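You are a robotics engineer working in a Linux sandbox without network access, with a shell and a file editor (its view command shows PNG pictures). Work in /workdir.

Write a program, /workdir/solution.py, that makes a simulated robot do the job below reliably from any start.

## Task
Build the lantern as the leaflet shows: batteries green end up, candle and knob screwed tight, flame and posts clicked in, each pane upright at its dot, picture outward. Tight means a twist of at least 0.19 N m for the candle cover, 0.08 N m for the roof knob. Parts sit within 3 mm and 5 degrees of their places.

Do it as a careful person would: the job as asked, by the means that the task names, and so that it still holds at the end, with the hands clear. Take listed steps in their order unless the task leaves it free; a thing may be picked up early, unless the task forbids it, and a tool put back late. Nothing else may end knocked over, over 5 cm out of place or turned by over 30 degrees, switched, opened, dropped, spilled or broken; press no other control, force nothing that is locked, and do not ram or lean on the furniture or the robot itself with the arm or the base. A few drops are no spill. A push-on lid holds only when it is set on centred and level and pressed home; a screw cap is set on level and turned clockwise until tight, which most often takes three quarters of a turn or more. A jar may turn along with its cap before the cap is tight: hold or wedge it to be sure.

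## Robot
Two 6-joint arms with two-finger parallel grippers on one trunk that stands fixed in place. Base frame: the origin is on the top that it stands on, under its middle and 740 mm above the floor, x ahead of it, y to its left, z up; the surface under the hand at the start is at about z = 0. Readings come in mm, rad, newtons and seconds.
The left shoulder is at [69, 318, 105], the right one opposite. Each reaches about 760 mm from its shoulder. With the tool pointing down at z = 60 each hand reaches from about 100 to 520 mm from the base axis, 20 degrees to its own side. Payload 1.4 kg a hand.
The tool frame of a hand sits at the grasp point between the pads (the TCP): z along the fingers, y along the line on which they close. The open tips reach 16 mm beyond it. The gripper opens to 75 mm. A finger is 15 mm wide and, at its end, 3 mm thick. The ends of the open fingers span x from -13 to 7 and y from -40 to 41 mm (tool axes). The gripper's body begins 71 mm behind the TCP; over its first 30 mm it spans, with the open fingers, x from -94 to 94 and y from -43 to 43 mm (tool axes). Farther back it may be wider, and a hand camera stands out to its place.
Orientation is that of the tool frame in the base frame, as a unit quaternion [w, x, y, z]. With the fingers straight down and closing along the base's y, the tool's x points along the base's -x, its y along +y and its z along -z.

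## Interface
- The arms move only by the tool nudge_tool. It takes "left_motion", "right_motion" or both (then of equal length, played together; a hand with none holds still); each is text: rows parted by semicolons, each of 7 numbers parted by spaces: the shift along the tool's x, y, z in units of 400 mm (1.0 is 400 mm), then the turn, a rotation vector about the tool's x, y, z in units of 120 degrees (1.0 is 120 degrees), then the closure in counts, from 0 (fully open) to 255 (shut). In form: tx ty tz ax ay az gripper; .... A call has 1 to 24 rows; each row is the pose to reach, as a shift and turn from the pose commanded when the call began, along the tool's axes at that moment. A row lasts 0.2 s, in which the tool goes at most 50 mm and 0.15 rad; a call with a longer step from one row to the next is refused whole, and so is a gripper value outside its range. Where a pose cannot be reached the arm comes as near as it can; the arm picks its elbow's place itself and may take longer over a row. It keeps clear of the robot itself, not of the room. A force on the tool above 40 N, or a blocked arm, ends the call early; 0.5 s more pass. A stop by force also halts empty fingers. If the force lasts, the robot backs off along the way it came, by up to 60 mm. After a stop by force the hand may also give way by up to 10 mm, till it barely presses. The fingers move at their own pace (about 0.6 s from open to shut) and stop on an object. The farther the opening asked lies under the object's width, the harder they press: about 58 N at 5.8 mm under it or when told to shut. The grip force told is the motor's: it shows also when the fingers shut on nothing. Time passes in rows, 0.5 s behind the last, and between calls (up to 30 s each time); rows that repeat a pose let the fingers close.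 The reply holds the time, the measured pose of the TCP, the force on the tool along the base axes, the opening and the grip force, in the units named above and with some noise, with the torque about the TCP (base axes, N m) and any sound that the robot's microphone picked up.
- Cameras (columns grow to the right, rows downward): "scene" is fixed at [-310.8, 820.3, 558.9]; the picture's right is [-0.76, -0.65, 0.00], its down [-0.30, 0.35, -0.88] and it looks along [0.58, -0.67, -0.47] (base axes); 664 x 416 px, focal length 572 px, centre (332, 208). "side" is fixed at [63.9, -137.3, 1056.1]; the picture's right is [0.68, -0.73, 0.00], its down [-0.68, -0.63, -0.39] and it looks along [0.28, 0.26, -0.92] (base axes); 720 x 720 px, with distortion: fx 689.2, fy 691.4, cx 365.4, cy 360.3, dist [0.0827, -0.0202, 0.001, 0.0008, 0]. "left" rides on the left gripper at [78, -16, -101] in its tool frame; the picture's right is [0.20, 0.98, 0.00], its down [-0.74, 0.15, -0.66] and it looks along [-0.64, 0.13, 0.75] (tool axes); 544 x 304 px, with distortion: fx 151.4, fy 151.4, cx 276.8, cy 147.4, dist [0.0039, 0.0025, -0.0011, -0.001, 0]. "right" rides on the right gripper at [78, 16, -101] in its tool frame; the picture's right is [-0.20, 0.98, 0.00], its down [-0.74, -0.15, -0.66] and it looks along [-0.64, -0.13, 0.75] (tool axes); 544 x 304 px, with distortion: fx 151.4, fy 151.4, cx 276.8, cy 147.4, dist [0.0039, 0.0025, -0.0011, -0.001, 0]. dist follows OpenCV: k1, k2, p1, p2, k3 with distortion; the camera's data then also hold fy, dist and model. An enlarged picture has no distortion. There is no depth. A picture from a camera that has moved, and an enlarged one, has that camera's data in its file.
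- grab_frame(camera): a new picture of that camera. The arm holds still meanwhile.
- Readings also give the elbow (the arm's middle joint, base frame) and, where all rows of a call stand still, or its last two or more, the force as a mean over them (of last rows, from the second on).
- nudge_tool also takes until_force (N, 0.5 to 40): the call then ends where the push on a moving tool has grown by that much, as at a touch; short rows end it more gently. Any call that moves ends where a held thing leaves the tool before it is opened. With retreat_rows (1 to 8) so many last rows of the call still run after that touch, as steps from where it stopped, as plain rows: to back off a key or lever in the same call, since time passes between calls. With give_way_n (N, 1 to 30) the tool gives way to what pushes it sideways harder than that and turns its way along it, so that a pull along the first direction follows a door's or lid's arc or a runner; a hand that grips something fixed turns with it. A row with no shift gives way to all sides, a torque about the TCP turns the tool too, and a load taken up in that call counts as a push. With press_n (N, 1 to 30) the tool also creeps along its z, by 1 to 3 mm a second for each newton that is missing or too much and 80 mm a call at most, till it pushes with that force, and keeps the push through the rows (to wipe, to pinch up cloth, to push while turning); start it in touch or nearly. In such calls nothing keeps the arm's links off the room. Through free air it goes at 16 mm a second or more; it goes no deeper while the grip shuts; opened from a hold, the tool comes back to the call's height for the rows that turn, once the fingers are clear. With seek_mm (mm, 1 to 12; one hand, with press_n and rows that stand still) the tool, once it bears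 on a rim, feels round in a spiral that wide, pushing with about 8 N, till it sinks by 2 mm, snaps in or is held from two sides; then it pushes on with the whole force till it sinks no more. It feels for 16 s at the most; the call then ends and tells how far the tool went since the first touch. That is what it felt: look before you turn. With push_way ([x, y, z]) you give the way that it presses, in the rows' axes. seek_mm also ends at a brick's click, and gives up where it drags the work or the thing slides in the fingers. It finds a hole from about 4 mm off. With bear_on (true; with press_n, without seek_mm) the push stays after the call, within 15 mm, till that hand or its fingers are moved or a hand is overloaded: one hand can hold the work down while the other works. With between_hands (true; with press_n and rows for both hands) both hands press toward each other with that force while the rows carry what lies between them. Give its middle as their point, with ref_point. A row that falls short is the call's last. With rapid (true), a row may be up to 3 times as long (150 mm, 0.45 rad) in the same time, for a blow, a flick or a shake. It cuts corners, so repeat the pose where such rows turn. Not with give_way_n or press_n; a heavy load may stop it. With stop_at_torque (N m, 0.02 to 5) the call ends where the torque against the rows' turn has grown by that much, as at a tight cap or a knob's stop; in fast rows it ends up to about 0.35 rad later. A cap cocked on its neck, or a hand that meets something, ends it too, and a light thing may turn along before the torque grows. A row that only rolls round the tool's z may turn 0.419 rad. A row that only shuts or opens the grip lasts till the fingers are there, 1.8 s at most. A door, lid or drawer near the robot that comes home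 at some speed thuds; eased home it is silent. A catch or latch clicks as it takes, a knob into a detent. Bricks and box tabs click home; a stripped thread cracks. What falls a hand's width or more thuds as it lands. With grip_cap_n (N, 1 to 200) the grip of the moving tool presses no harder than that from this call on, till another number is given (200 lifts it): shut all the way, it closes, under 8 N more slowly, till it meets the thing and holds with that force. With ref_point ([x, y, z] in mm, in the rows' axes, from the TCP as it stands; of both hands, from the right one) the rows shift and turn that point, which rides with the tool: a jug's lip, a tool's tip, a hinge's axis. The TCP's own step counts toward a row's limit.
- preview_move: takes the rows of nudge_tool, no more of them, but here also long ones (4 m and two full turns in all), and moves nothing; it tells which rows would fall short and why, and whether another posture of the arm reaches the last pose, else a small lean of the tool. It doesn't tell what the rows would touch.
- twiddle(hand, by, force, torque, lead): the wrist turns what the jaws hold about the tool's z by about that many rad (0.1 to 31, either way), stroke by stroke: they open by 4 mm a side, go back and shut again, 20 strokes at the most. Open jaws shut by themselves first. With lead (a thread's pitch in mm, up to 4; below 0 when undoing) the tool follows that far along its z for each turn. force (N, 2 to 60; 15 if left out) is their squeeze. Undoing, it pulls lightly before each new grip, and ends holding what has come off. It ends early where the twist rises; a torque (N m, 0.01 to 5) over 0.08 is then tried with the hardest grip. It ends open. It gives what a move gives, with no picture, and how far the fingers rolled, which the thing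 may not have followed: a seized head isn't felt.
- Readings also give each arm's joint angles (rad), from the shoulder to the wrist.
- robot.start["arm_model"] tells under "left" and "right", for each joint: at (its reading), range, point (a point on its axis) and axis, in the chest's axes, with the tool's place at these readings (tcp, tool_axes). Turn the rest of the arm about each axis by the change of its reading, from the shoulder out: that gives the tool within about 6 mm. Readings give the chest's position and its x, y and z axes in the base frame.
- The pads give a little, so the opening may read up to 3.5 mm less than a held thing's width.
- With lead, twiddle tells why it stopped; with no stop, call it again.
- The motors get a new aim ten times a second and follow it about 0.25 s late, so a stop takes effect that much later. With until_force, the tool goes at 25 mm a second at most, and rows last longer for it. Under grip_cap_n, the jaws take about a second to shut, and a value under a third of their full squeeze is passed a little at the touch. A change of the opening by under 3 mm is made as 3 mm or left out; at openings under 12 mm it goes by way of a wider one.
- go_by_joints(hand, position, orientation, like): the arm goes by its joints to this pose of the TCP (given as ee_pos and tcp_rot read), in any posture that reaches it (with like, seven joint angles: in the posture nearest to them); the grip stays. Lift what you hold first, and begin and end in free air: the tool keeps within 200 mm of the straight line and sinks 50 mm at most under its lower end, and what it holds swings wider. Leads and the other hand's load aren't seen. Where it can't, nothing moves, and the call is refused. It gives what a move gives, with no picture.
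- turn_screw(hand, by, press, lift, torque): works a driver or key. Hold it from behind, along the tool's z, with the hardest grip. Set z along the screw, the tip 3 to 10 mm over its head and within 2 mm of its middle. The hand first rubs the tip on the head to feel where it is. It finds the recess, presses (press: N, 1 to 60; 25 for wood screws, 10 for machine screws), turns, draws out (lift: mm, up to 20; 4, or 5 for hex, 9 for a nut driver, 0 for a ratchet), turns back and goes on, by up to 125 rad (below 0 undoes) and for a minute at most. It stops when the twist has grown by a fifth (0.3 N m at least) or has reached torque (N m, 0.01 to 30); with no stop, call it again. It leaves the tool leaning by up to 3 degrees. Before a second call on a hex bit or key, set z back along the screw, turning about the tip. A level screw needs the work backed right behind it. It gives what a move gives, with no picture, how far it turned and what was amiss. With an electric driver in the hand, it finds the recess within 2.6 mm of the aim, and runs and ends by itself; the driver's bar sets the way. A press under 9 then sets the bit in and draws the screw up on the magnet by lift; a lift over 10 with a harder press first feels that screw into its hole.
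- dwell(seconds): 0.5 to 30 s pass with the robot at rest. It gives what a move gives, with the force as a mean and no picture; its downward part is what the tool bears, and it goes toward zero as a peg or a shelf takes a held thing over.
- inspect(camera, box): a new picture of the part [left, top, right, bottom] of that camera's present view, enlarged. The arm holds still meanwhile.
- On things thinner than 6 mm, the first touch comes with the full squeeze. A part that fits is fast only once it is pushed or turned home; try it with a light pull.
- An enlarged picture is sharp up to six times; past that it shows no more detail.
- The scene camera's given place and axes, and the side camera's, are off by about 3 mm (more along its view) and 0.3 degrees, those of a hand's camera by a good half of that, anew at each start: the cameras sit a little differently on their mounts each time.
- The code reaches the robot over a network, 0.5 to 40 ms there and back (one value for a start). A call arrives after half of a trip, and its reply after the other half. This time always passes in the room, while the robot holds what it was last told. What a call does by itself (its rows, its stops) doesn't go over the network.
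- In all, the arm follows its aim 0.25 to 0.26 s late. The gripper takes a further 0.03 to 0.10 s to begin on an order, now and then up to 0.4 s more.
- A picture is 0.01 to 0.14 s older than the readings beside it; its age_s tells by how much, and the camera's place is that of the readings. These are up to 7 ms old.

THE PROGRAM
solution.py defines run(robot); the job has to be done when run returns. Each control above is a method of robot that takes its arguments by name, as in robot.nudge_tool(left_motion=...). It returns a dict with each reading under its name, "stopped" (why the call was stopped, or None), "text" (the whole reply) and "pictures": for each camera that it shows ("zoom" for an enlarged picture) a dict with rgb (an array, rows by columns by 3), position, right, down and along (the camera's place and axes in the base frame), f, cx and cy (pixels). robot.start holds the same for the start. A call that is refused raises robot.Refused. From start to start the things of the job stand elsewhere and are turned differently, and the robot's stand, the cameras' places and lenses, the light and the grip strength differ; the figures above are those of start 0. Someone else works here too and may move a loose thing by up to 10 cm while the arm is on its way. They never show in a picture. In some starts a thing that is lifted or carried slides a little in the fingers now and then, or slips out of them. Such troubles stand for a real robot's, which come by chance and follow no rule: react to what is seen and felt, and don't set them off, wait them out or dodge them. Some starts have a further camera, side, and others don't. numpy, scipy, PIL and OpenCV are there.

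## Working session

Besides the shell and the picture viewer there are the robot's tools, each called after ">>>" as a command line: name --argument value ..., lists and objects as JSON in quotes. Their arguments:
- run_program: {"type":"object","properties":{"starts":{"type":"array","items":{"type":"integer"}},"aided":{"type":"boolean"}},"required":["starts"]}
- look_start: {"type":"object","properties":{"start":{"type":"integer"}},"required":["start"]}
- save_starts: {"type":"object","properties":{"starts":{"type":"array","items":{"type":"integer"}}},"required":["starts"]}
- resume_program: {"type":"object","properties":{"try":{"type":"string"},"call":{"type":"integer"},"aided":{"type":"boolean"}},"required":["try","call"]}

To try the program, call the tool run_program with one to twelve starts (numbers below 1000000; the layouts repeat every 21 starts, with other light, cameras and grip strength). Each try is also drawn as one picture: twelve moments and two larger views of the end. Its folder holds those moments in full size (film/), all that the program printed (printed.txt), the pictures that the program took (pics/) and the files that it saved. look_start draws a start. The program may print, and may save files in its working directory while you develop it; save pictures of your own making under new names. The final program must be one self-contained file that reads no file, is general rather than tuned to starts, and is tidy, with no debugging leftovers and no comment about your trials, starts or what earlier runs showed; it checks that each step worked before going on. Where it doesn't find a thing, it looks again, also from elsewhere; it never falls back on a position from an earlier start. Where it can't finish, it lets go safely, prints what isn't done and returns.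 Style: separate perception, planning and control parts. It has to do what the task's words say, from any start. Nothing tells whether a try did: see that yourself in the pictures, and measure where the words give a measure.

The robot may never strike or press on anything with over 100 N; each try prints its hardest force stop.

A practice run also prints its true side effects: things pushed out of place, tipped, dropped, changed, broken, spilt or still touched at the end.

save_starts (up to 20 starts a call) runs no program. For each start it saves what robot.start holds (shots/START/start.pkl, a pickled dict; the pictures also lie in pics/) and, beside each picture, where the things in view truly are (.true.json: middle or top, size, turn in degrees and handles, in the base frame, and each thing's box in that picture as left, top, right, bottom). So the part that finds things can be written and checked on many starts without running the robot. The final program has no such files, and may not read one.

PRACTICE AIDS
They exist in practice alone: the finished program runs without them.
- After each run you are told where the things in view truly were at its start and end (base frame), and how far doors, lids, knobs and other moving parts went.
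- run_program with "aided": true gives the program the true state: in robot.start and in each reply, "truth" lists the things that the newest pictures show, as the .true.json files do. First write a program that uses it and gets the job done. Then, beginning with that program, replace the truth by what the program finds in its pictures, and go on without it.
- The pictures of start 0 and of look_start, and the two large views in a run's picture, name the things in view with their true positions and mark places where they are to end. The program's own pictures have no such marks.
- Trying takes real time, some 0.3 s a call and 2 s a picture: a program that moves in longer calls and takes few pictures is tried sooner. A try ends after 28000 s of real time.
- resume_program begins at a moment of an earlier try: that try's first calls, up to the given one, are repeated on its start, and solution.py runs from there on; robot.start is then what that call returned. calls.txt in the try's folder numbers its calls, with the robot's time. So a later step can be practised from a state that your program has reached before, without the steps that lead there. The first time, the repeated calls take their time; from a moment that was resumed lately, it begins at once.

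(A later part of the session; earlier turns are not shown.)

>>> run_program --starts '[154,159,169,176,161,152,142,143,144,145,147,149]'

```text
start 154: the program ran to its end; ended at 1063 s after 1183 calls; force stops 0; side effects: none; picture: runs/035_start154/film.png
truly, at the start (base frame, mm): lantern base middle [308.0, 174.0, 19.0], turned -94.0 degrees; battery middle [296.0, -211.0, 25.0], turned -179.0 degrees; battery middle [347.0, -24.0, 25.0], turned 177.0 degrees; battery middle [179.0, -92.0, 25.0], turned -75.0 degrees; giraffe pane middle [298.0, 388.0, 60.0], turned -100.0 degrees; fish pane middle [402.0, 491.0, 60.0], turned -100.0 degrees; flower pane middle [324.0, 505.0, 60.0], turned -100.0 degrees; butterfly pane middle [381.0, 373.0, 60.0], turned -100.0 degrees; top frame middle [454.0, -51.0, 22.0], turned -82.0 degrees; lantern roof middle [467.0, 152.0, 35.0], turned 93.0 degrees; candle cover middle [172.0, 204.0, 31.0], turned 91.0 degrees; flame tip middle [186.0, 30.0, 6.0], turned -24.0 degrees; lantern post middle [484.0, 512.0, 71.0], turned -87.0 degrees; lantern post middle [487.0, 460.0, 71.0], turned -87.0 degrees; lantern post middle [490.0, 408.0, 71.0], turned -87.0 degrees; lantern post middle [493.0, 356.0, 71.0], turned -87.0 degrees
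truly, at the end (base frame, mm): lantern base middle [277.0, 201.0, 19.0], turned -108.0 degrees; battery middle [272.0, 185.0, 49.0], turned -123.0 degrees; battery middle [282.0, 216.0, 49.0], turned -137.0 degrees; battery middle [277.0, 201.0, 49.0], turned -31.0 degrees; giraffe pane middle [231.0, 215.0, 79.0], turned -108.0 degrees; fish pane middle [262.0, 155.0, 79.0], turned -18.0 degrees; flower pane middle [323.0, 186.0, 79.0], turned 72.0 degrees; butterfly pane middle [292.0, 247.0, 79.0], turned 162.0 degrees; top frame middle [277.0, 201.0, 138.0], turned -109.0 degrees; lantern roof middle [277.0, 201.0, 170.0], turned 160.0 degrees; candle cover middle [277.0, 201.0, 55.0], turned -103.0 degrees; flame tip middle [277.0, 201.0, 96.0], turned -123.0 degrees; lantern post middle [246.0, 261.0, 77.0], turned -109.0 degrees; lantern post middle [338.0, 232.0, 77.0], turned -109.0 degrees; lantern post middle [308.0, 140.0, 77.0], turned -107.0 degrees; lantern post middle [216.0, 170.0, 77.0], turned -108.0 degrees
The lantern is built.

start 159: the program ran to its end; ended at 1034 s after 1164 calls; force stops 0; side effects: none; picture: runs/035_start159/film.png
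truly, at the start (base frame, mm): lantern base middle [230.0, 118.0, 19.0], turned 176.0 degrees; battery middle [337.0, -151.0, 25.0], turned 71.0 degrees; battery middle [467.0, 160.0, 25.0], turned 2.0 degrees; battery middle [166.0, -34.0, 25.0], turned 24.0 degrees; giraffe pane middle [193.0, 290.0, 60.0], turned -88.0 degrees; fish pane middle [274.0, 413.0, 60.0], turned -88.0 degrees; flower pane middle [194.0, 410.0, 60.0], turned -88.0 degrees; butterfly pane middle [278.0, 293.0, 60.0], turned -88.0 degrees; top frame middle [447.0, -187.0, 22.0], turned -60.0 degrees; lantern roof middle [479.0, 55.0, 35.0], turned -90.0 degrees; candle cover middle [125.0, -103.0, 31.0], turned 8.0 degrees; flame tip middle [367.0, 43.0, 6.0], turned -156.0 degrees; lantern post middle [409.0, 507.0, 71.0], turned -89.0 degrees; lantern post middle [410.0, 455.0, 71.0], turned -89.0 degrees; lantern post middle [410.0, 403.0, 71.0], turned -89.0 degrees; lantern post middle [411.0, 359.0, 72.0], turned -89.0 degrees
truly, at the end (base frame, mm): lantern base middle [275.0, 129.0, 19.0], turned 7.0 degrees; battery middle [259.0, 127.0, 49.0], turned -146.0 degrees; battery middle [276.0, 129.0, 49.0], turned -118.0 degrees; giraffe pane middle [281.0, 81.0, 79.0], turned 7.0 degrees; fish pane middle [323.0, 134.0, 79.0], turned 97.0 degrees; flower pane middle [270.0, 176.0, 79.0], turned -173.0 degrees; butterfly pane middle [228.0, 123.0, 79.0], turned -83.0 degrees; top frame middle [275.0, 129.0, 138.0], turned -84.0 degrees; lantern roof middle [275.0, 129.0, 170.0], turned -85.0 degrees; candle cover middle [275.0, 129.0, 55.0], turned 43.0 degrees; flame tip middle [275.0, 129.0, 96.0], turned 68.0 degrees; lantern post middle [233.0, 76.0, 77.0], turned 97.0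 degrees; lantern post middle [222.0, 171.0, 77.0], turned 96.0 degrees; lantern post middle [329.0, 87.0, 77.0], turned 97.0 degrees; lantern post middle [317.0, 182.0, 77.0], turned 98.0 degrees; roof knob middle [275.0, 129.0, 208.0], turned 114.0 degrees
The lantern is built.

start 169: the program ran to its end; ended at 1128 s after 1269 calls; force stops 0; side effects: none; picture: runs/035_start169/film.png
truly, at the start (base frame, mm): lantern base middle [233.0, 188.0, 19.0], turned -8.0 degrees; battery middle [181.0, 44.0, 25.0], turned 73.0 degrees; battery middle [129.0, 14.0, 25.0], turned 53.0 degrees; battery middle [331.0, -78.0, 25.0], turned -104.0 degrees; giraffe pane middle [286.0, 352.0, 60.0], turned -96.0 degrees; fish pane middle [382.0, 463.0, 60.0], turned -96.0 degrees; flower pane middle [302.0, 470.0, 60.0], turned -96.0 degrees; butterfly pane middle [370.0, 343.0, 60.0], turned -96.0 degrees; top frame middle [442.0, -164.0, 22.0], turned -119.0 degrees; lantern roof middle [432.0, 150.0, 35.0], turned -154.0 degrees; candle cover middle [473.0, -23.0, 31.0], turned -11.0 degrees; flame tip middle [124.0, -56.0, 6.0], turned 68.0 degrees; lantern post middle [509.0, 490.0, 71.0], turned -82.0 degrees; lantern post middle [516.0, 438.0, 71.0], turned -82.0 degrees; lantern post middle [523.0, 387.0, 71.0], turned -82.0 degrees; lantern post middle [530.0, 335.0, 71.0], turned -82.0 degrees
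truly, at the end (base frame, mm): lantern base middle [232.0, 157.0, 19.0], turned -116.0 degrees; battery middle [224.0, 142.0, 49.0], turned 0.0 degrees; battery middle [231.0, 157.0, 49.0], turned -19.0 degrees; battery middle [239.0, 172.0, 49.0], turned -162.0 degrees; giraffe pane middle [189.0, 178.0, 79.0], turned -116.0 degrees; fish pane middle [211.0, 114.0, 79.0], turned -26.0 degrees; flower pane middle [275.0, 136.0, 79.0], turned 64.0 degrees; butterfly pane middle [253.0, 200.0, 79.0], turned 154.0 degrees; top frame middle [232.0, 157.0, 138.0], turned -117.0 degrees; lantern roof middle [232.0, 157.0, 170.0], turned -118.0 degrees; candle cover middle [232.0, 157.0, 55.0], turned 96.0 degrees; flame tip middle [232.0, 157.0, 96.0], turned 92.0 degrees; lantern post middle [210.0, 221.0, 77.0], turned -117.0 degrees; lantern post middle [296.0, 179.0, 77.0], turned 153.0 degrees; lantern post middle [167.0, 135.0, 77.0], turned 154.0 degrees; lantern post middle [254.0, 93.0, 77.0], turned 153.0 degrees
The lantern is built.

start 176: the program ran to its end; ended at 339 s after 429 calls; force stops 0; side effects: none; picture: runs/035_start176/film.png
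truly, at the start (base frame, mm): lantern base middle [254.0, -158.0, 19.0], turned 43.0 degrees; battery middle [436.0, -323.0, 25.0], turned -76.0 degrees; battery middle [172.0, -376.0, 25.0], turned -107.0 degrees; battery middle [371.0, -369.0, 25.0], turned 154.0 degrees; giraffe pane middle [285.0, 37.0, 60.0], turned -100.0 degrees; fish pane middle [389.0, 140.0, 60.0], turned -100.0 degrees; flower pane middle [310.0, 154.0, 60.0], turned -100.0 degrees; butterfly pane middle [368.0, 22.0, 60.0], turned -100.0 degrees; top frame middle [472.0, -466.0, 22.0], turned -90.0 degrees; lantern roof middle [465.0, -170.0, 35.0], turned 15.0 degrees; candle cover middle [376.0, -309.0, 31.0], turned -82.0 degrees; flame tip middle [142.0, -315.0, 6.0], turned -166.0 degrees; lantern post middle [559.0, 171.0, 71.0], turned -111.0 degrees; lantern post middle [540.0, 122.0, 71.0], turned -111.0 degrees; lantern post middle [522.0, 73.0, 71.0], turned -111.0 degrees; lantern post middle [503.0, 25.0, 71.0], turned -111.0 degrees
truly, at the end (base frame, mm): lantern base middle [243.0, -153.0, 19.0], turned 22.0 degrees; battery middle [243.0, -153.0, 49.0], turned -40.0 degrees; battery middle [227.0, -159.0, 49.0], turned -10.0 degrees; battery middle [258.0, -147.0, 49.0], turned -140.0 degrees; giraffe pane middle [285.0, 37.0, 60.0], turned -100.0 degrees; fish pane middle [389.0, 140.0, 60.0], turned -100.0 degrees; flower pane middle [310.0, 154.0, 60.0], turned -100.0 degrees; butterfly pane middle [368.0, 22.0, 60.0], turned -100.0 degrees; top frame middle [472.0, -466.0, 22.0], turned -90.0 degrees; lantern roof middle [465.0, -170.0, 35.0], turned 15.0 degrees; candle cover middle [243.0, -153.0, 55.0], turned 118.0 degrees; flame tip middle [111.0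, -244.0, 6.0], turned -168.0 degrees; lantern post middle [559.0, 171.0, 71.0], turned -111.0 degrees; lantern post middle [540.0, 122.0, 71.0], turned -111.0 degrees; lantern post middle [522.0, 73.0, 71.0], turned -111.0 degrees; lantern post middle [503.0, 25.0, 71.0], turned -111.0 degrees
Not done: flame and the steps after it (the right arm was stopped on its way: out of reach).

start 161: the program ran to its end; ended at 515 s after 625 calls; force stops 0; side effects: none; picture: runs/035_start161/film.png
truly, at the start (base frame, mm): lantern base middle [225.0, 174.0, 19.0], turned -84.0 degrees; battery middle [452.0, 305.0, 25.0], turned 111.0 degrees; battery middle [75.0, -156.0, 25.0], turned 177.0 degrees; battery middle [56.0, 146.0, 25.0], turned -65.0 degrees; giraffe pane middle [193.0, 347.0, 60.0], turned -84.0 degrees; fish pane middle [264.0, 475.0, 60.0], turned -84.0 degrees; flower pane middle [185.0, 466.0, 60.0], turned -84.0 degrees; butterfly pane middle [277.0, 356.0, 60.0], turned -84.0 degrees; top frame middle [399.0, -128.0, 22.0], turned -76.0 degrees; lantern roof middle [417.0, 162.0, 35.0], turned 80.0 degrees; candle cover middle [320.0, 20.0, 31.0], turned -75.0 degrees; flame tip middle [146.0, -86.0, 6.0], turned 56.0 degrees; lantern post middle [364.0, 510.0, 71.0], turned -85.0 degrees; lantern post middle [369.0, 459.0, 71.0], turned -85.0 degrees; lantern post middle [373.0, 407.0, 71.0], turned -85.0 degrees; lantern post middle [377.0, 355.0, 71.0], turned -85.0 degrees
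truly, at the end (base frame, mm): lantern base middle [219.0, 180.0, 19.0], turned -50.0 degrees; battery middle [219.0, 180.0, 49.0], turned 91.0 degrees; battery middle [230.0, 167.0, 49.0], turned -97.0 degrees; battery middle [209.0, 193.0, 49.0], turned -55.0 degrees; giraffe pane middle [182.0, 149.0, 79.0], turned -50.0 degrees; fish pane middle [264.0, 475.0, 60.0], turned -84.0 degrees; flower pane middle [185.0, 466.0, 60.0], turned -84.0 degrees; butterfly pane middle [277.0, 356.0, 60.0], turned -84.0 degrees; top frame middle [399.0, -128.0, 22.0], turned -76.0 degrees; lantern roof middle [417.0, 162.0, 35.0], turned 80.0 degrees; candle cover middle [219.0, 180.0, 55.0], turned 147.0 degrees; flame tip middle [219.0, 180.0, 97.0], turned -113.0 degrees; lantern post middle [152.0, 186.0, 77.0], turned -50.0 degrees; lantern post middle [226.0, 247.0, 77.0], turned -50.0 degrees; lantern post middle [287.0, 173.0, 77.0], turned -50.0 degrees; lantern post middle [213.0, 112.0, 77.0], turned -51.0 degrees
Not done: fish pane and the steps after it (no way to bring the fish pane to its seat).

start 152: the program ran to its end; ended at 1115 s after 1248 calls; force stops 0; side effects: none; picture: runs/035_start152/film.png
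truly, at the start (base frame, mm): lantern base middle [306.0, 183.0, 19.0], turned -90.0 degrees; battery middle [123.0, 88.0, 25.0], turned -28.0 degrees; battery middle [297.0, 284.0, 25.0], turned -24.0 degrees; battery middle [314.0, -6.0, 25.0], turned -148.0 degrees; giraffe pane middle [274.0, 392.0, 60.0], turned -94.0 degrees; fish pane middle [366.0, 506.0, 60.0], turned -94.0 degrees; flower pane middle [287.0, 512.0, 60.0], turned -94.0 degrees; butterfly pane middle [358.0, 386.0, 60.0], turned -94.0 degrees; top frame middle [451.0, -71.0, 22.0], turned -77.0 degrees; lantern roof middle [480.0, 102.0, 35.0], turned -87.0 degrees; candle cover middle [432.0, 238.0, 31.0], turned -58.0 degrees; flame tip middle [166.0, 190.0, 6.0], turned 84.0 degrees; lantern post middle [507.0, 517.0, 71.0], turned -100.0 degrees; lantern post middle [498.0, 465.0, 71.0], turned -100.0 degrees; lantern post middle [489.0, 414.0, 71.0], turned -100.0 degrees; lantern post middle [480.0, 363.0, 71.0], turned -100.0 degrees
truly, at the end (base frame, mm): lantern base middle [305.0, 203.0, 19.0], turned -107.0 degrees; battery middle [305.0, 203.0, 49.0], turned -5.0 degrees; battery middle [310.0, 219.0, 49.0], turned -118.0 degrees; battery middle [300.0, 187.0, 49.0], turned 165.0 degrees; giraffe pane middle [259.0, 217.0, 79.0], turned -107.0 degrees; fish pane middle [292.0, 157.0, 79.0], turned -17.0 degrees; flower pane middle [351.0, 189.0, 79.0], turned 73.0 degrees; butterfly pane middle [319.0, 249.0, 79.0], turned 163.0 degrees; top frame middle [305.0, 203.0, 138.0], turned -17.0 degrees; lantern roof middle [305.0, 203.0, 170.0], turned -108.0 degrees; candle cover middle [305.0, 203.0, 55.0], turned 89.0 degrees; flame tip middle [305.0, 203.0, 97.0],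 turned -168.0 degrees; lantern post middle [273.0, 263.0, 77.0], turned -17.0 degrees; lantern post middle [365.0, 235.0, 77.0], turned -108.0 degrees; lantern post middle [337.0, 143.0, 77.0], turned -107.0 degrees; lantern post middle [245.0, 171.0, 77.0], turned -106.0 degrees
The lantern is built.

start 142: the program did not end by itself; ended at 283 s after 373 calls; force stops 0; side effects: none; picture: runs/035_start142/film.png
truly, at the start (base frame, mm): lantern base middle [322.0, 164.0, 19.0], turned -93.0 degrees; battery middle [179.0, 200.0, 25.0], turned 152.0 degrees; battery middle [127.0, 3.0, 25.0], turned -159.0 degrees; battery middle [200.0, 92.0, 25.0], turned 157.0 degrees; giraffe pane middle [233.0, 397.0, 60.0], turned -110.0 degrees; fish pane middle [353.0, 482.0, 60.0], turned -110.0 degrees; flower pane middle [278.0, 509.0, 60.0], turned -110.0 degrees; butterfly pane middle [313.0, 369.0, 60.0], turned -110.0 degrees; top frame middle [472.0, -82.0, 22.0], turned -96.0 degrees; lantern roof middle [479.0, 105.0, 35.0], turned -90.0 degrees; candle cover middle [340.0, 44.0, 31.0], turned -95.0 degrees; flame tip middle [359.0, -41.0, 6.0], turned 90.0 degrees; lantern post middle [508.0, 551.0, 71.0], turned -98.0 degrees; lantern post middle [501.0, 499.0, 71.0], turned -98.0 degrees; lantern post middle [493.0, 448.0, 71.0], turned -98.0 degrees; lantern post middle [486.0, 396.0, 71.0], turned -98.0 degrees
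truly, at the end (base frame, mm): lantern base middle [322.0, 169.0, 19.0], turned -106.0 degrees; battery middle [317.0, 153.0, 49.0], turned 75.0 degrees; battery middle [322.0, 169.0, 49.0], turned -131.0 degrees; battery middle [326.0, 185.0, 49.0], turned 110.0 degrees; giraffe pane middle [233.0, 397.0, 60.0], turned -110.0 degrees; fish pane middle [353.0, 482.0, 60.0], turned -110.0 degrees; flower pane middle [278.0, 509.0, 60.0], turned -110.0 degrees; butterfly pane middle [313.0, 369.0, 60.0], turned -110.0 degrees; top frame middle [472.0, -82.0, 22.0], turned -96.0 degrees; lantern roof middle [479.0, 105.0, 35.0], turned -90.0 degrees; candle cover middle [322.0, 169.0, 55.0], turned 69.0 degrees; flame tip middle [171.0, -47.0, 6.0], turned 74.0 degrees; lantern post middle [508.0, 551.0, 71.0], turned -98.0 degrees; lantern post middle [501.0, 499.0, 71.0], turned -98.0 degrees; lantern post middle [493.0, 448.0, 71.0], turned -98.0 degrees; lantern post middle [486.0, 396.0, 71.0], turned -98.0 degrees

start 143: the program ran to its end; ended at 1069 s after 1153 calls; force stops 0; side effects: none; picture: runs/035_start143/film.png
truly, at the start (base frame, mm): lantern base middle [307.0, -181.0, 19.0], turned 178.0 degrees; battery middle [466.0, -164.0, 25.0], turned -97.0 degrees; battery middle [470.0, -94.0, 25.0], turned 32.0 degrees; battery middle [287.0, -67.0, 25.0], turned -88.0 degrees; giraffe pane middle [242.0, 15.0, 60.0], turned -66.0 degrees; fish pane middle [270.0, 159.0, 60.0], turned -66.0 degrees; flower pane middle [197.0, 127.0, 60.0], turned -66.0 degrees; butterfly pane middle [319.0, 50.0, 60.0], turned -66.0 degrees; top frame middle [474.0, -472.0, 22.0], turned -110.0 degrees; lantern roof middle [473.0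, -270.0, 35.0], turned -80.0 degrees; candle cover middle [187.0, -542.0, 31.0], turned 32.0 degrees; flame tip middle [253.0, -580.0, 6.0], turned -130.0 degrees; lantern post middle [466.0, 217.0, 71.0], turned -111.0 degrees; lantern post middle [448.0, 168.0, 71.0], turned -111.0 degrees; lantern post middle [430.0, 119.0, 71.0], turned -111.0 degrees; lantern post middle [411.0, 71.0, 71.0], turned -111.0 degrees
truly, at the end (base frame, mm): lantern base middle [260.0, -150.0, 19.0], turned 1.0 degrees; battery middle [261.0, -151.0, 49.0], turned 99.0 degrees; battery middle [277.0, -150.0, 49.0], turned -161.0 degrees; battery middle [244.0, -151.0, 49.0], turned 78.0 degrees; giraffe pane middle [262.0, -199.0, 79.0], turned 1.0 degrees; fish pane middle [309.0, -150.0, 79.0], turned 91.0 degrees; flower pane middle [260.0, -102.0, 79.0], turned -179.0 degrees; butterfly pane middle [212.0, -151.0, 79.0], turned -89.0 degrees; top frame middle [260.0, -150.0, 138.0], turned -89.0 degrees; lantern roof middle [260.0, -150.0, 170.0], turned -90.0 degrees; candle cover middle [260.0, -150.0, 55.0], turned 126.0 degrees; lantern post middle [213.0, -199.0, 77.0], turned 90.0 degrees; lantern post middle [307.0, -101.0, 77.0], turned 1.0 degrees; lantern post middle [212.0, -103.0, 77.0], turned 1.0 degrees; lantern post middle [309.0, -197.0, 77.0], turned 90.0 degrees; roof knob middle [260.0, -150.0, 208.0], turned -62.0 degrees
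The lantern is built.

start 144: the program ran to its end; ended at 684 s after 1110 calls; force stops 0; side effects: lantern flame is still touched; picture: runs/035_start144/film.png
truly, at the start (base frame, mm): lantern base middle [187.0, 144.0, 19.0], turned 7.0 degrees; battery middle [363.0, 238.0, 25.0], turned 73.0 degrees; battery middle [239.0, 30.0, 25.0], turned 128.0 degrees; battery middle [287.0, -265.0, 25.0], turned 109.0 degrees; giraffe pane middle [294.0, 325.0, 60.0], turned -67.0 degrees; fish pane middle [324.0, 468.0, 60.0], turned -67.0 degrees; flower pane middle [251.0, 437.0, 60.0], turned -67.0 degrees; butterfly pane middle [371.0, 358.0, 60.0], turned -67.0 degrees; top frame middle [453.0, -170.0, 22.0], turned -93.0 degrees; lantern roof middle [479.0, 55.0, 35.0], turned -90.0 degrees; candle cover middle [364.0, -32.0, 31.0], turned 170.0 degrees; flame tip middle [315.0, 95.0, 6.0], turned 178.0 degrees; lantern post middle [500.0, 457.0, 71.0], turned -90.0 degrees; lantern post middle [500.0, 405.0, 71.0], turned -90.0 degrees; lantern post middle [501.0, 353.0, 71.0], turned -90.0 degrees; lantern post middle [501.0, 301.0, 71.0], turned -90.0 degrees
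truly, at the end (base frame, mm): lantern base middle [247.0, 229.0, 61.0], turned -154.0 degrees; battery middle [223.0, 218.0, 41.0], turned 173.0 degrees; battery middle [231.0, 221.0, 28.0], turned 54.0 degrees; battery middle [215.0, 213.0, 55.0], turned 96.0 degrees; giraffe pane middle [302.0, 328.0, 59.0], turned -66.0 degrees; fish pane middle [325.0, 469.0, 59.0], turned -66.0 degrees; flower pane middle [252.0, 437.0, 59.0], turned -66.0 degrees; butterfly pane middle [375.0, 360.0, 59.0], turned -66.0 degrees; top frame middle [453.0, -170.0, 22.0], turned -93.0 degrees; lantern roof middle [479.0, 55.0, 35.0], turned -90.0 degrees; candle cover middle [219.0, 215.0, 41.0], turned 106.0 degrees; flame tip middle [252.0, 295.0, 316.0], turned 173.0 degrees; lantern post middle [500.0, 457.0, 71.0], turned -90.0 degrees; lantern post middle [500.0, 405.0, 71.0], turned -90.0 degrees; lantern post middle [501.0, 353.0, 71.0], turned -90.0 degrees; lantern post middle [501.0, 301.0, 71.0], turned -90.0 degrees
Not done: flame and the steps after it (the base is not to be found).

start 145: the program ran to its end; ended at 1157 s after 1321 calls; force stops 0; side effects: none; picture: runs/035_start145/film.png
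truly, at the start (base frame, mm): lantern base middle [198.0, 24.0, 19.0], turned -100.0 degrees; battery middle [523.0, -340.0, 25.0], turned 94.0 degrees; battery middle [182.0, 167.0, 25.0], turned -68.0 degrees; battery middle [363.0, 19.0, 25.0], turned 108.0 degrees; giraffe pane middle [236.0, 223.0, 60.0], turned -90.0 degrees; fish pane middle [320.0, 343.0, 60.0], turned -90.0 degrees; flower pane middle [240.0, 343.0, 60.0], turned -90.0 degrees; butterfly pane middle [320.0, 223.0, 60.0], turned -90.0 degrees; top frame middle [450.0, -241.0, 22.0], turned -88.0 degrees; lantern roof middle [467.0, -63.0, 35.0], turned -84.0 degrees; candle cover middle [349.0, -120.0, 31.0], turned -90.0 degrees; flame tip middle [270.0, -221.0, 22.0], turned 101.0 degrees; lantern post middle [441.0, 366.0, 71.0], turned -72.0 degrees; lantern post middle [457.0, 316.0, 71.0], turned -72.0 degrees; lantern post middle [473.0, 267.0, 71.0], turned -72.0 degrees; lantern post middle [489.0, 217.0, 71.0], turned -72.0 degrees
truly, at the end (base frame, mm): lantern base middle [193.0, 43.0, 19.0], turned -22.0 degrees; battery middle [177.0, 50.0, 49.0], turned -121.0 degrees; battery middle [208.0, 37.0, 49.0], turned 33.0 degrees; battery middle [193.0, 43.0, 49.0], turned -166.0 degrees; giraffe pane middle [175.0, -2.0, 79.0], turned -22.0 degrees; fish pane middle [237.0, 26.0, 79.0], turned 68.0 degrees; flower pane middle [210.0, 88.0, 79.0], turned 158.0 degrees; butterfly pane middle [148.0, 61.0, 79.0], turned -112.0 degrees; top frame middle [193.0, 43.0, 138.0], turned -22.0 degrees; lantern roof middle [193.0, 43.0, 170.0], turned -23.0 degrees; flame tip middle [193.0, 43.0, 96.0], turned 7.0 degrees; lantern post middle [219.0, -19.0, 77.0], turned -112.0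 degrees; lantern post middle [255.0, 70.0, 77.0], turned -21.0 degrees; lantern post middle [166.0, 106.0, 77.0], turned -23.0 degrees; lantern post middle [130.0, 16.0, 77.0], turned -21.0 degrees; roof knob middle [193.0, 43.0, 208.0], turned -100.0 degrees
The lantern is built.

start 147: the program did not end by itself; ended at 269 s after 350 calls; force stops 0; side effects: none; picture: runs/035_start147/film.png
truly, at the start (base frame, mm): lantern base middle [221.0, 150.0, 19.0], turned -102.0 degrees; battery middle [282.0, -222.0, 25.0], turned -90.0 degrees; battery middle [339.0, 188.0, 25.0], turned -105.0 degrees; battery middle [167.0, 41.0, 25.0], turned -52.0 degrees; giraffe pane middle [173.0, 376.0, 60.0], turned -118.0 degrees; fish pane middle [304.0, 443.0, 60.0], turned -118.0 degrees; flower pane middle [234.0, 480.0, 60.0], turned -118.0 degrees; butterfly pane middle [248.0, 337.0, 60.0], turned -118.0 degrees; top frame middle [469.0, -102.0, 22.0], turned -74.0 degrees; lantern roof middle [475.0, 148.0, 35.0], turned -83.0 degrees; candle cover middle [103.0, -57.0, 31.0], turned -174.0 degrees; flame tip middle [330.0, -76.0, 6.0], turned 18.0 degrees; lantern post middle [463.0, 445.0, 71.0], turned -114.0 degrees; lantern post middle [443.0, 397.0, 71.0], turned -114.0 degrees; lantern post middle [422.0, 350.0, 71.0], turned -114.0 degrees; lantern post middle [401.0, 302.0, 71.0], turned -114.0 degrees
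truly, at the end (base frame, mm): lantern base middle [224.0, 150.0, 19.0], turned -114.0 degrees; battery middle [217.0, 135.0, 49.0], turned -37.0 degrees; battery middle [224.0, 151.0, 49.0], turned -138.0 degrees; battery middle [231.0, 166.0, 49.0], turned -92.0 degrees; giraffe pane middle [173.0, 376.0, 60.0], turned -118.0 degrees; fish pane middle [304.0, 443.0, 60.0], turned -118.0 degrees; flower pane middle [234.0, 480.0, 60.0], turned -118.0 degrees; butterfly pane middle [248.0, 337.0, 60.0], turned -118.0 degrees; top frame middle [469.0, -102.0, 22.0], turned -74.0 degrees; lantern roof middle [475.0, 148.0, 35.0], turned -83.0 degrees; candle cover middle [224.0, 150.0, 55.0], turned 42.0 degrees; flame tip middle [330.0, -76.0, 6.0], turned 18.0 degrees; lantern post middle [463.0, 445.0, 71.0], turned -114.0 degrees; lantern post middle [443.0, 397.0, 71.0], turned -114.0 degrees; lantern post middle [422.0, 350.0, 71.0], turned -114.0 degrees; lantern post middle [401.0, 302.0, 71.0], turned -114.0 degrees

start 149: the program did not end by itself; ended at 288 s after 379 calls; force stops 0; side effects: none; picture: runs/035_start149/film.png
truly, at the start (base frame, mm): lantern base middle [264.0, 161.0, 19.0], turned 75.0 degrees; battery middle [425.0, 266.0, 25.0], turned -45.0 degrees; battery middle [446.0, 232.0, 25.0], turned -4.0 degrees; battery middle [374.0, -64.0, 25.0], turned -23.0 degrees; giraffe pane middle [283.0, 362.0, 60.0], turned -95.0 degrees; fish pane middle [378.0, 474.0, 60.0], turned -95.0 degrees; flower pane middle [298.0, 481.0, 60.0], turned -95.0 degrees; butterfly pane middle [367.0, 355.0, 60.0], turned -95.0 degrees; top frame middle [474.0, -175.0, 22.0], turned -97.0 degrees; lantern roof middle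 [458.0, 53.0, 35.0], turned -83.0 degrees; candle cover middle [143.0, -62.0, 31.0], turned 121.0 degrees; flame tip middle [348.0, -234.0, 6.0], turned 99.0 degrees; lantern post middle [492.0, 478.0, 71.0], turned -102.0 degrees; lantern post middle [481.0, 428.0, 71.0], turned -102.0 degrees; lantern post middle [470.0, 377.0, 71.0], turned -102.0 degrees; lantern post middle [460.0, 326.0, 71.0], turned -102.0 degrees
truly, at the end (base frame, mm): lantern base middle [262.0, 158.0, 19.0], turned 59.0 degrees; battery middle [270.0, 172.0, 49.0], turned -92.0 degrees; battery middle [262.0, 158.0, 49.0], turned -39.0 degrees; battery middle [253.0, 144.0, 49.0], turned 4.0 degrees; giraffe pane middle [283.0, 362.0, 60.0], turned -95.0 degrees; fish pane middle [378.0, 474.0, 60.0], turned -95.0 degrees; flower pane middle [298.0, 481.0, 60.0], turned -95.0 degrees; butterfly pane middle [367.0, 355.0, 60.0], turned -95.0 degrees; top frame middle [474.0, -175.0, 22.0], turned -97.0 degrees; lantern roof middle [458.0, 53.0, 35.0], turned -83.0 degrees; candle cover middle [262.0, 158.0, 55.0], turned -31.0 degrees; flame tip middle [192.0, -85.0, 6.0], turned -32.0 degrees; lantern post middle [492.0, 478.0, 71.0], turned -102.0 degrees; lantern post middle [481.0, 428.0, 71.0], turned -102.0 degrees; lantern post middle [470.0, 377.0, 71.0], turned -102.0 degrees; lantern post middle [460.0, 326.0, 71.0], turned -102.0 degrees
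```

```bash
cd /workdir; for s in 142 147 149; do echo "== $s"; tail -14 runs/035_start$s/log.txt | cut -c1-200 | grep -v '^  [cv]'; done; echo; dev/ls runs/035_start176 1500 | tail -9
```

```text
== 142
== 147
     screw [0.2  0.15 0.43 0.5 ]
     screw [0.2  0.   0.52 0.49]
     DONE candle cover [0.07 0.47]
=== t269 c350 real512 cpu35 candle cover
== 149

 plan flame [('shift_over', 22.2)] ['right' '85'] TROUBLE flame Lost('lost sight of the flame')check:2320 < grasp:2403 < pick:2431 < shift_over:2623 < advance:2956 < complete:2889=== CP 327 t273 trouble
 plan flame [('shift_over', 24.1)] ['right' '85'] TROUBLE flame Lost('lost sight of the flame')shut:2411 < grasp:2406 < pick:2431 < shift_over:2623 < advance:2956 < complete:2889=== CP 360 t292 trouble
 plan flame [('shift_over', 60.5)] ['right' '84'] TROUBLE flame Trouble('the right hand was stopped: out of reach')hover:2259 < grasp:2402 < pick:2431 < shift_over:2623 < advance:2956 < complete:2889=== CP 398 t315 trouble
 plan flame [('shift_over', 62.2)] ['right' '84'] TROUBLE flame Trouble('the right hand was stopped: out of reach')hover:2259 < grasp:2402 < pick:2431 < shift_over:2623 < advance:2956 < complete:2889=== CP 404 t320 trouble
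 plan flame [('shift_over', 63.9)] ['right' '84'] TROUBLE flame Trouble('the right arm was stopped on its way: out of reach')follow:2213 < go:2225 < reach:2386 < grasp:2399 < pick:2431 < shift_over:2623 < advance:2956 < complete:2889=== CP 408 t324 trouble
 plan flame [('shift_over', 65.9)] ['right' '84'] TROUBLE flame Trouble('the right hand was stopped: out of reach')hover:2259 < grasp:2402 < pick:2431 < shift_over:2623 < advance:2956 < complete:2889=== CP 414 t327 trouble
 plan flame [('shift_over', 67.5)] ['right' '84'] TROUBLE flame Trouble('the right hand was stopped: out of reach')hover:2259 < grasp:2402 < pick:2431 < shift_over:2623 < advance:2956 < complete:2889=== CP 420 t331 trouble
 plan flame [('shift_over', 69.3)] ['right' '84'] TROUBLE flame Trouble('the right arm was stopped on its way: out of reach')=== END t339 c429
```

```bash
cd /workdir && dev/ls 035_start144 1200 | tail -12 | cut -c1-1200; echo; dev/ls 035_start161 700 | tail -10 | head -4; echo;  dev/ls 035_start176 900 | tail -9
```

```text
 plan second battery [('pick', 0.7)] ['left' '42'] aim [0.38 5.9] down 0 [0.37 -4.75] push 3 [0.52 0.51] DONE second battery [0.26 -0.41]=== t119 c183 second battery
 plan third battery [('pick', 1.3)] ['right' '32'] aim [1.07 4.22] aim [0.9 3.01] aim [0.33 0.23] down 0 [0.46 -3.19] push 3 [0.05 -0.34] DONE third battery [0.12 -0.58]=== t149 c221 third battery
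 plan candle cover [('pick', 0.2)] ['left' '20'] aim [1.55 4.73] aim [0.94 2.97] down 0 [1.37 -4.48] aim [0.66 5.34] down 0 [0.49 -3.91] screw [2. 1.95 0.07 4.17] screw [2.9 2.84 0.05 2.73] screw [0.7 0.68 0.1 2.46] screw [1.1 1.08 0.05 1.76] screw [0.5 0.48 0.1 1.68] screw [0.5 0.3 0.07 1.51] screw [0.2 0.01 0.04 1.47] screw [0.2 0.01 0.13 1.43] DONE candle cover [0.08 1.45]=== t230 c303 candle cover
 plan flame [('slide', 6.1), ('pick', 6.7), ('shift_over', 10.2)] slid [3.22 0.] plan flame [('pick', 5.2), ('slide', 5.7), ('shift_over', 10.2)] ['left' '80'] jolted shake candle cover 0.28 0.66 39.94 51.05 jolted jolt candle cover 0.28 1.0 39.94 57.82 aim [3.98 1.41] jolted jolt flame 0.55 0.78 202.75 212.82 aim [0.96 2.4] aim [0.77 3.16] down 0 [0.51 -0.06] down 4 [0.42 -0.43] down 8 [0.41 -1.29] push 12 [0.7 5.43] push 20 [1.72 3.19] jolted jolt candle cover 0.10 1.0 7.92 33.32 push 27 [2.2 2.62] jolted shake candle cover 0.10 0.95 58.09 185.41 push 33 [1.97 2.2] jolted unsettle flame 0.21 0.73 184.52 205.02 again flame 0.20 [0.26 2.71] jolted jolt flame 0.25 0.87 6.84 27.04 TROUBLE flame Lost('lost sight of the base')confirm:2353 < approach:2491 < insert:2565 < advance:2938 < complete:2889=== CP 392 t319 trouble
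 TROUBLE flame Trouble('the base is not to be found')recover:2824 < mend:2972 < mend:13 < complete:2884=== CP 564 t392 trouble
 jolted jolt flame 0.5 0.90 15.96 26.46 TROUBLE flame Lost('lost sight of the base')confirm:2353 < approach:2491 < insert:2565 < advance:2938 < complete:2889=== CP 571 t404 trouble
 TROUBLE flame Trouble('the base is not to be found')recover:2824 < mend:2972 < mend:13 < complete:2884=== CP 744 t480 trouble
 TROUBLE flame Lost('lost sight of the base')confirm:2353 < approach:2491 < insert:2565 < advance:2938 < complete:2889=== CP 751 t491 trouble
 TROUBLE flame Trouble('the base is not to be found')recover:2824 < mend:2972 < mend:13 < complete:2884=== CP 926 t579 trouble
 TROUBLE flame Lost('lost sight of the base')confirm:2353 < approach:2491 < insert:2565 < advance:2938 < complete:2889=== CP 933 t590 trouble
 TROUBLE flame Trouble('the base is not to be found')=== END t684 c1110


 plan giraffe pane [('slide', 7.0)] slid [1.33 0.03] plan giraffe pane [('slide', 5.1)] slid [0.92 0.03] plan giraffe pane [('pick', 4.5), ('slide', 5.0)] ['left' '22'] aim [0.63 4.3] down 0 [1.15 -4.52] lower [0.31 78.42] lower [0.13 50.78] lower [0.58 23.52] push 3 [1.2 1.31] DONE giraffe pane [0.45 -0.04]=== t508 c622 giraffe pane
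 plan fish pane [] TROUBLE fish pane Trouble('no way to bring the fish pane to its seat')advance:2953 < complete:2889=== CP 622 t508 trouble
 plan fish pane [] TROUBLE fish pane Trouble('no way to bring the fish pane to its seat')advance:2953 < complete:2889=== CP 623 t509 trouble
 plan fish pane [] TROUBLE fish pane Trouble('no way to bring the fish pane to its seat')advance:2953 < complete:2889=== CP 623 t509 trouble

 plan flame [('shift_over', 22.2)] ['right' '85'] TROUBLE flame Lost('lost sight of the flame')check:2320 < grasp:2403 < pick:2431 < shift_over:2623 < advance:2956 < complete:2889=== CP 327 t273 trouble
 plan flame [('shift_over', 24.1)] ['right' '85'] TROUBLE flame Lost('lost sight of the flame')shut:2411 < grasp:2406 < pick:2431 < shift_over:2623 < advance:2956 < complete:2889=== CP 360 t292 trouble
 plan flame [('shift_over', 60.5)] ['right' '84'] TROUBLE flame Trouble('the right hand was stopped: out of reach')hover:2259 < grasp:2402 < pick:2431 < shift_over:2623 < advance:2956 < complete:2889=== CP 398 t315 trouble
 plan flame [('shift_over', 62.2)] ['right' '84'] TROUBLE flame Trouble('the right hand was stopped: out of reach')hover:2259 < grasp:2402 < pick:2431 < shift_over:2623 < advance:2956 < complete:2889=== CP 404 t320 trouble
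 plan flame [('shift_over', 63.9)] ['right' '84'] TROUBLE flame Trouble('the right arm was stopped on its way: out of reach')follow:2213 < go:2225 < reach:2386 < grasp:2399 < pick:2431 < shift_over:2623 < advance:2956 < complete:2889=== CP 408 t324 trouble
 plan flame [('shift_over', 65.9)] ['right' '84'] TROUBLE flame Trouble('the right hand was stopped: out of reach')hover:2259 < grasp:2402 < pick:2431 < shift_over:2623 < advance:2956 < complete:2889=== CP 414 t327 trouble
 plan flame [('shift_over', 67.5)] ['right' '84'] TROUBLE flame Trouble('the right hand was stopped: out of reach')hover:2259 < grasp:2402 < pick:2431 < shift_over:2623 < advance:2956 < complete:2889=== CP 420 t331 trouble
 plan flame [('shift_over', 69.3)] ['right' '84'] TROUBLE flame Trouble('the right arm was stopped on its way: out of reach')=== END t339 c429
```

```bash
cd /workdir && wc -l src/*.py && ls runs | tail -15 && for s in 142 147 149; do echo == $s; tail -5 runs/035_start$s/printed.txt; tail -3 runs/035_start$s/log.txt | cut -c1-200; done
```

```text
   162 src/a_geometry.py
   185 src/b_shape.py
   120 src/c_parts.py
   166 src/d_robot.py
   231 src/e_fit.py
   228 src/f_belief.py
   156 src/g_eyes.py
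   365 src/h_find.py
   493 src/i_plan.py
   184 src/j_control.py
   423 src/k_skills.py
   111 src/l_scout.py
   185 src/m_job.py
  3009 total
034_start140
034_start148
034_start155
035_start142
035_start143
035_start144
035_start145
035_start147
035_start149
035_start152
035_start154
035_start159
035_start161
035_start169
035_start176
== 142
  c371 t281.8 nudge_tool right rows1  pos [175.4, -54.1, 21.7] F [-1.5, 1.4, 0.9] M [0.0, 0.02, 0.0] w 22.3 0.1  
  c372 t283.3 nudge_tool right rows5  pos [175.3, -56.8, 54.0] F [-0.9, -2.2, -2.1] M [0.04, -0.02, 0.02] w 22.3 0.1  
  v0373_116 right f730 flame:0.79 n [47] chi 0.1
== 147
  v0350_114 right f573 candle cover:0.96 base:0.98 n [97, 84] chi 0.9
     DONE candle cover [0.07 0.47]
=== t269 c350 real512 cpu35 candle cover
== 149
  c377 t286.0 nudge_tool right rows1  pos [189.2, -78.2, 20.8] F [0.4, 0.0, -0.8] M [0.0, 0.01, -0.02] w 22.2 0.0  
  c378 t287.5 nudge_tool right rows5  pos [189.8, -79.7, 55.6] F [0.3, 0.3, -0.9] M [0.02, -0.03, -0.05] w 22.2 0.3  
  v0379_137 right f723 flame:0.96 n [48] chi 2.3
```

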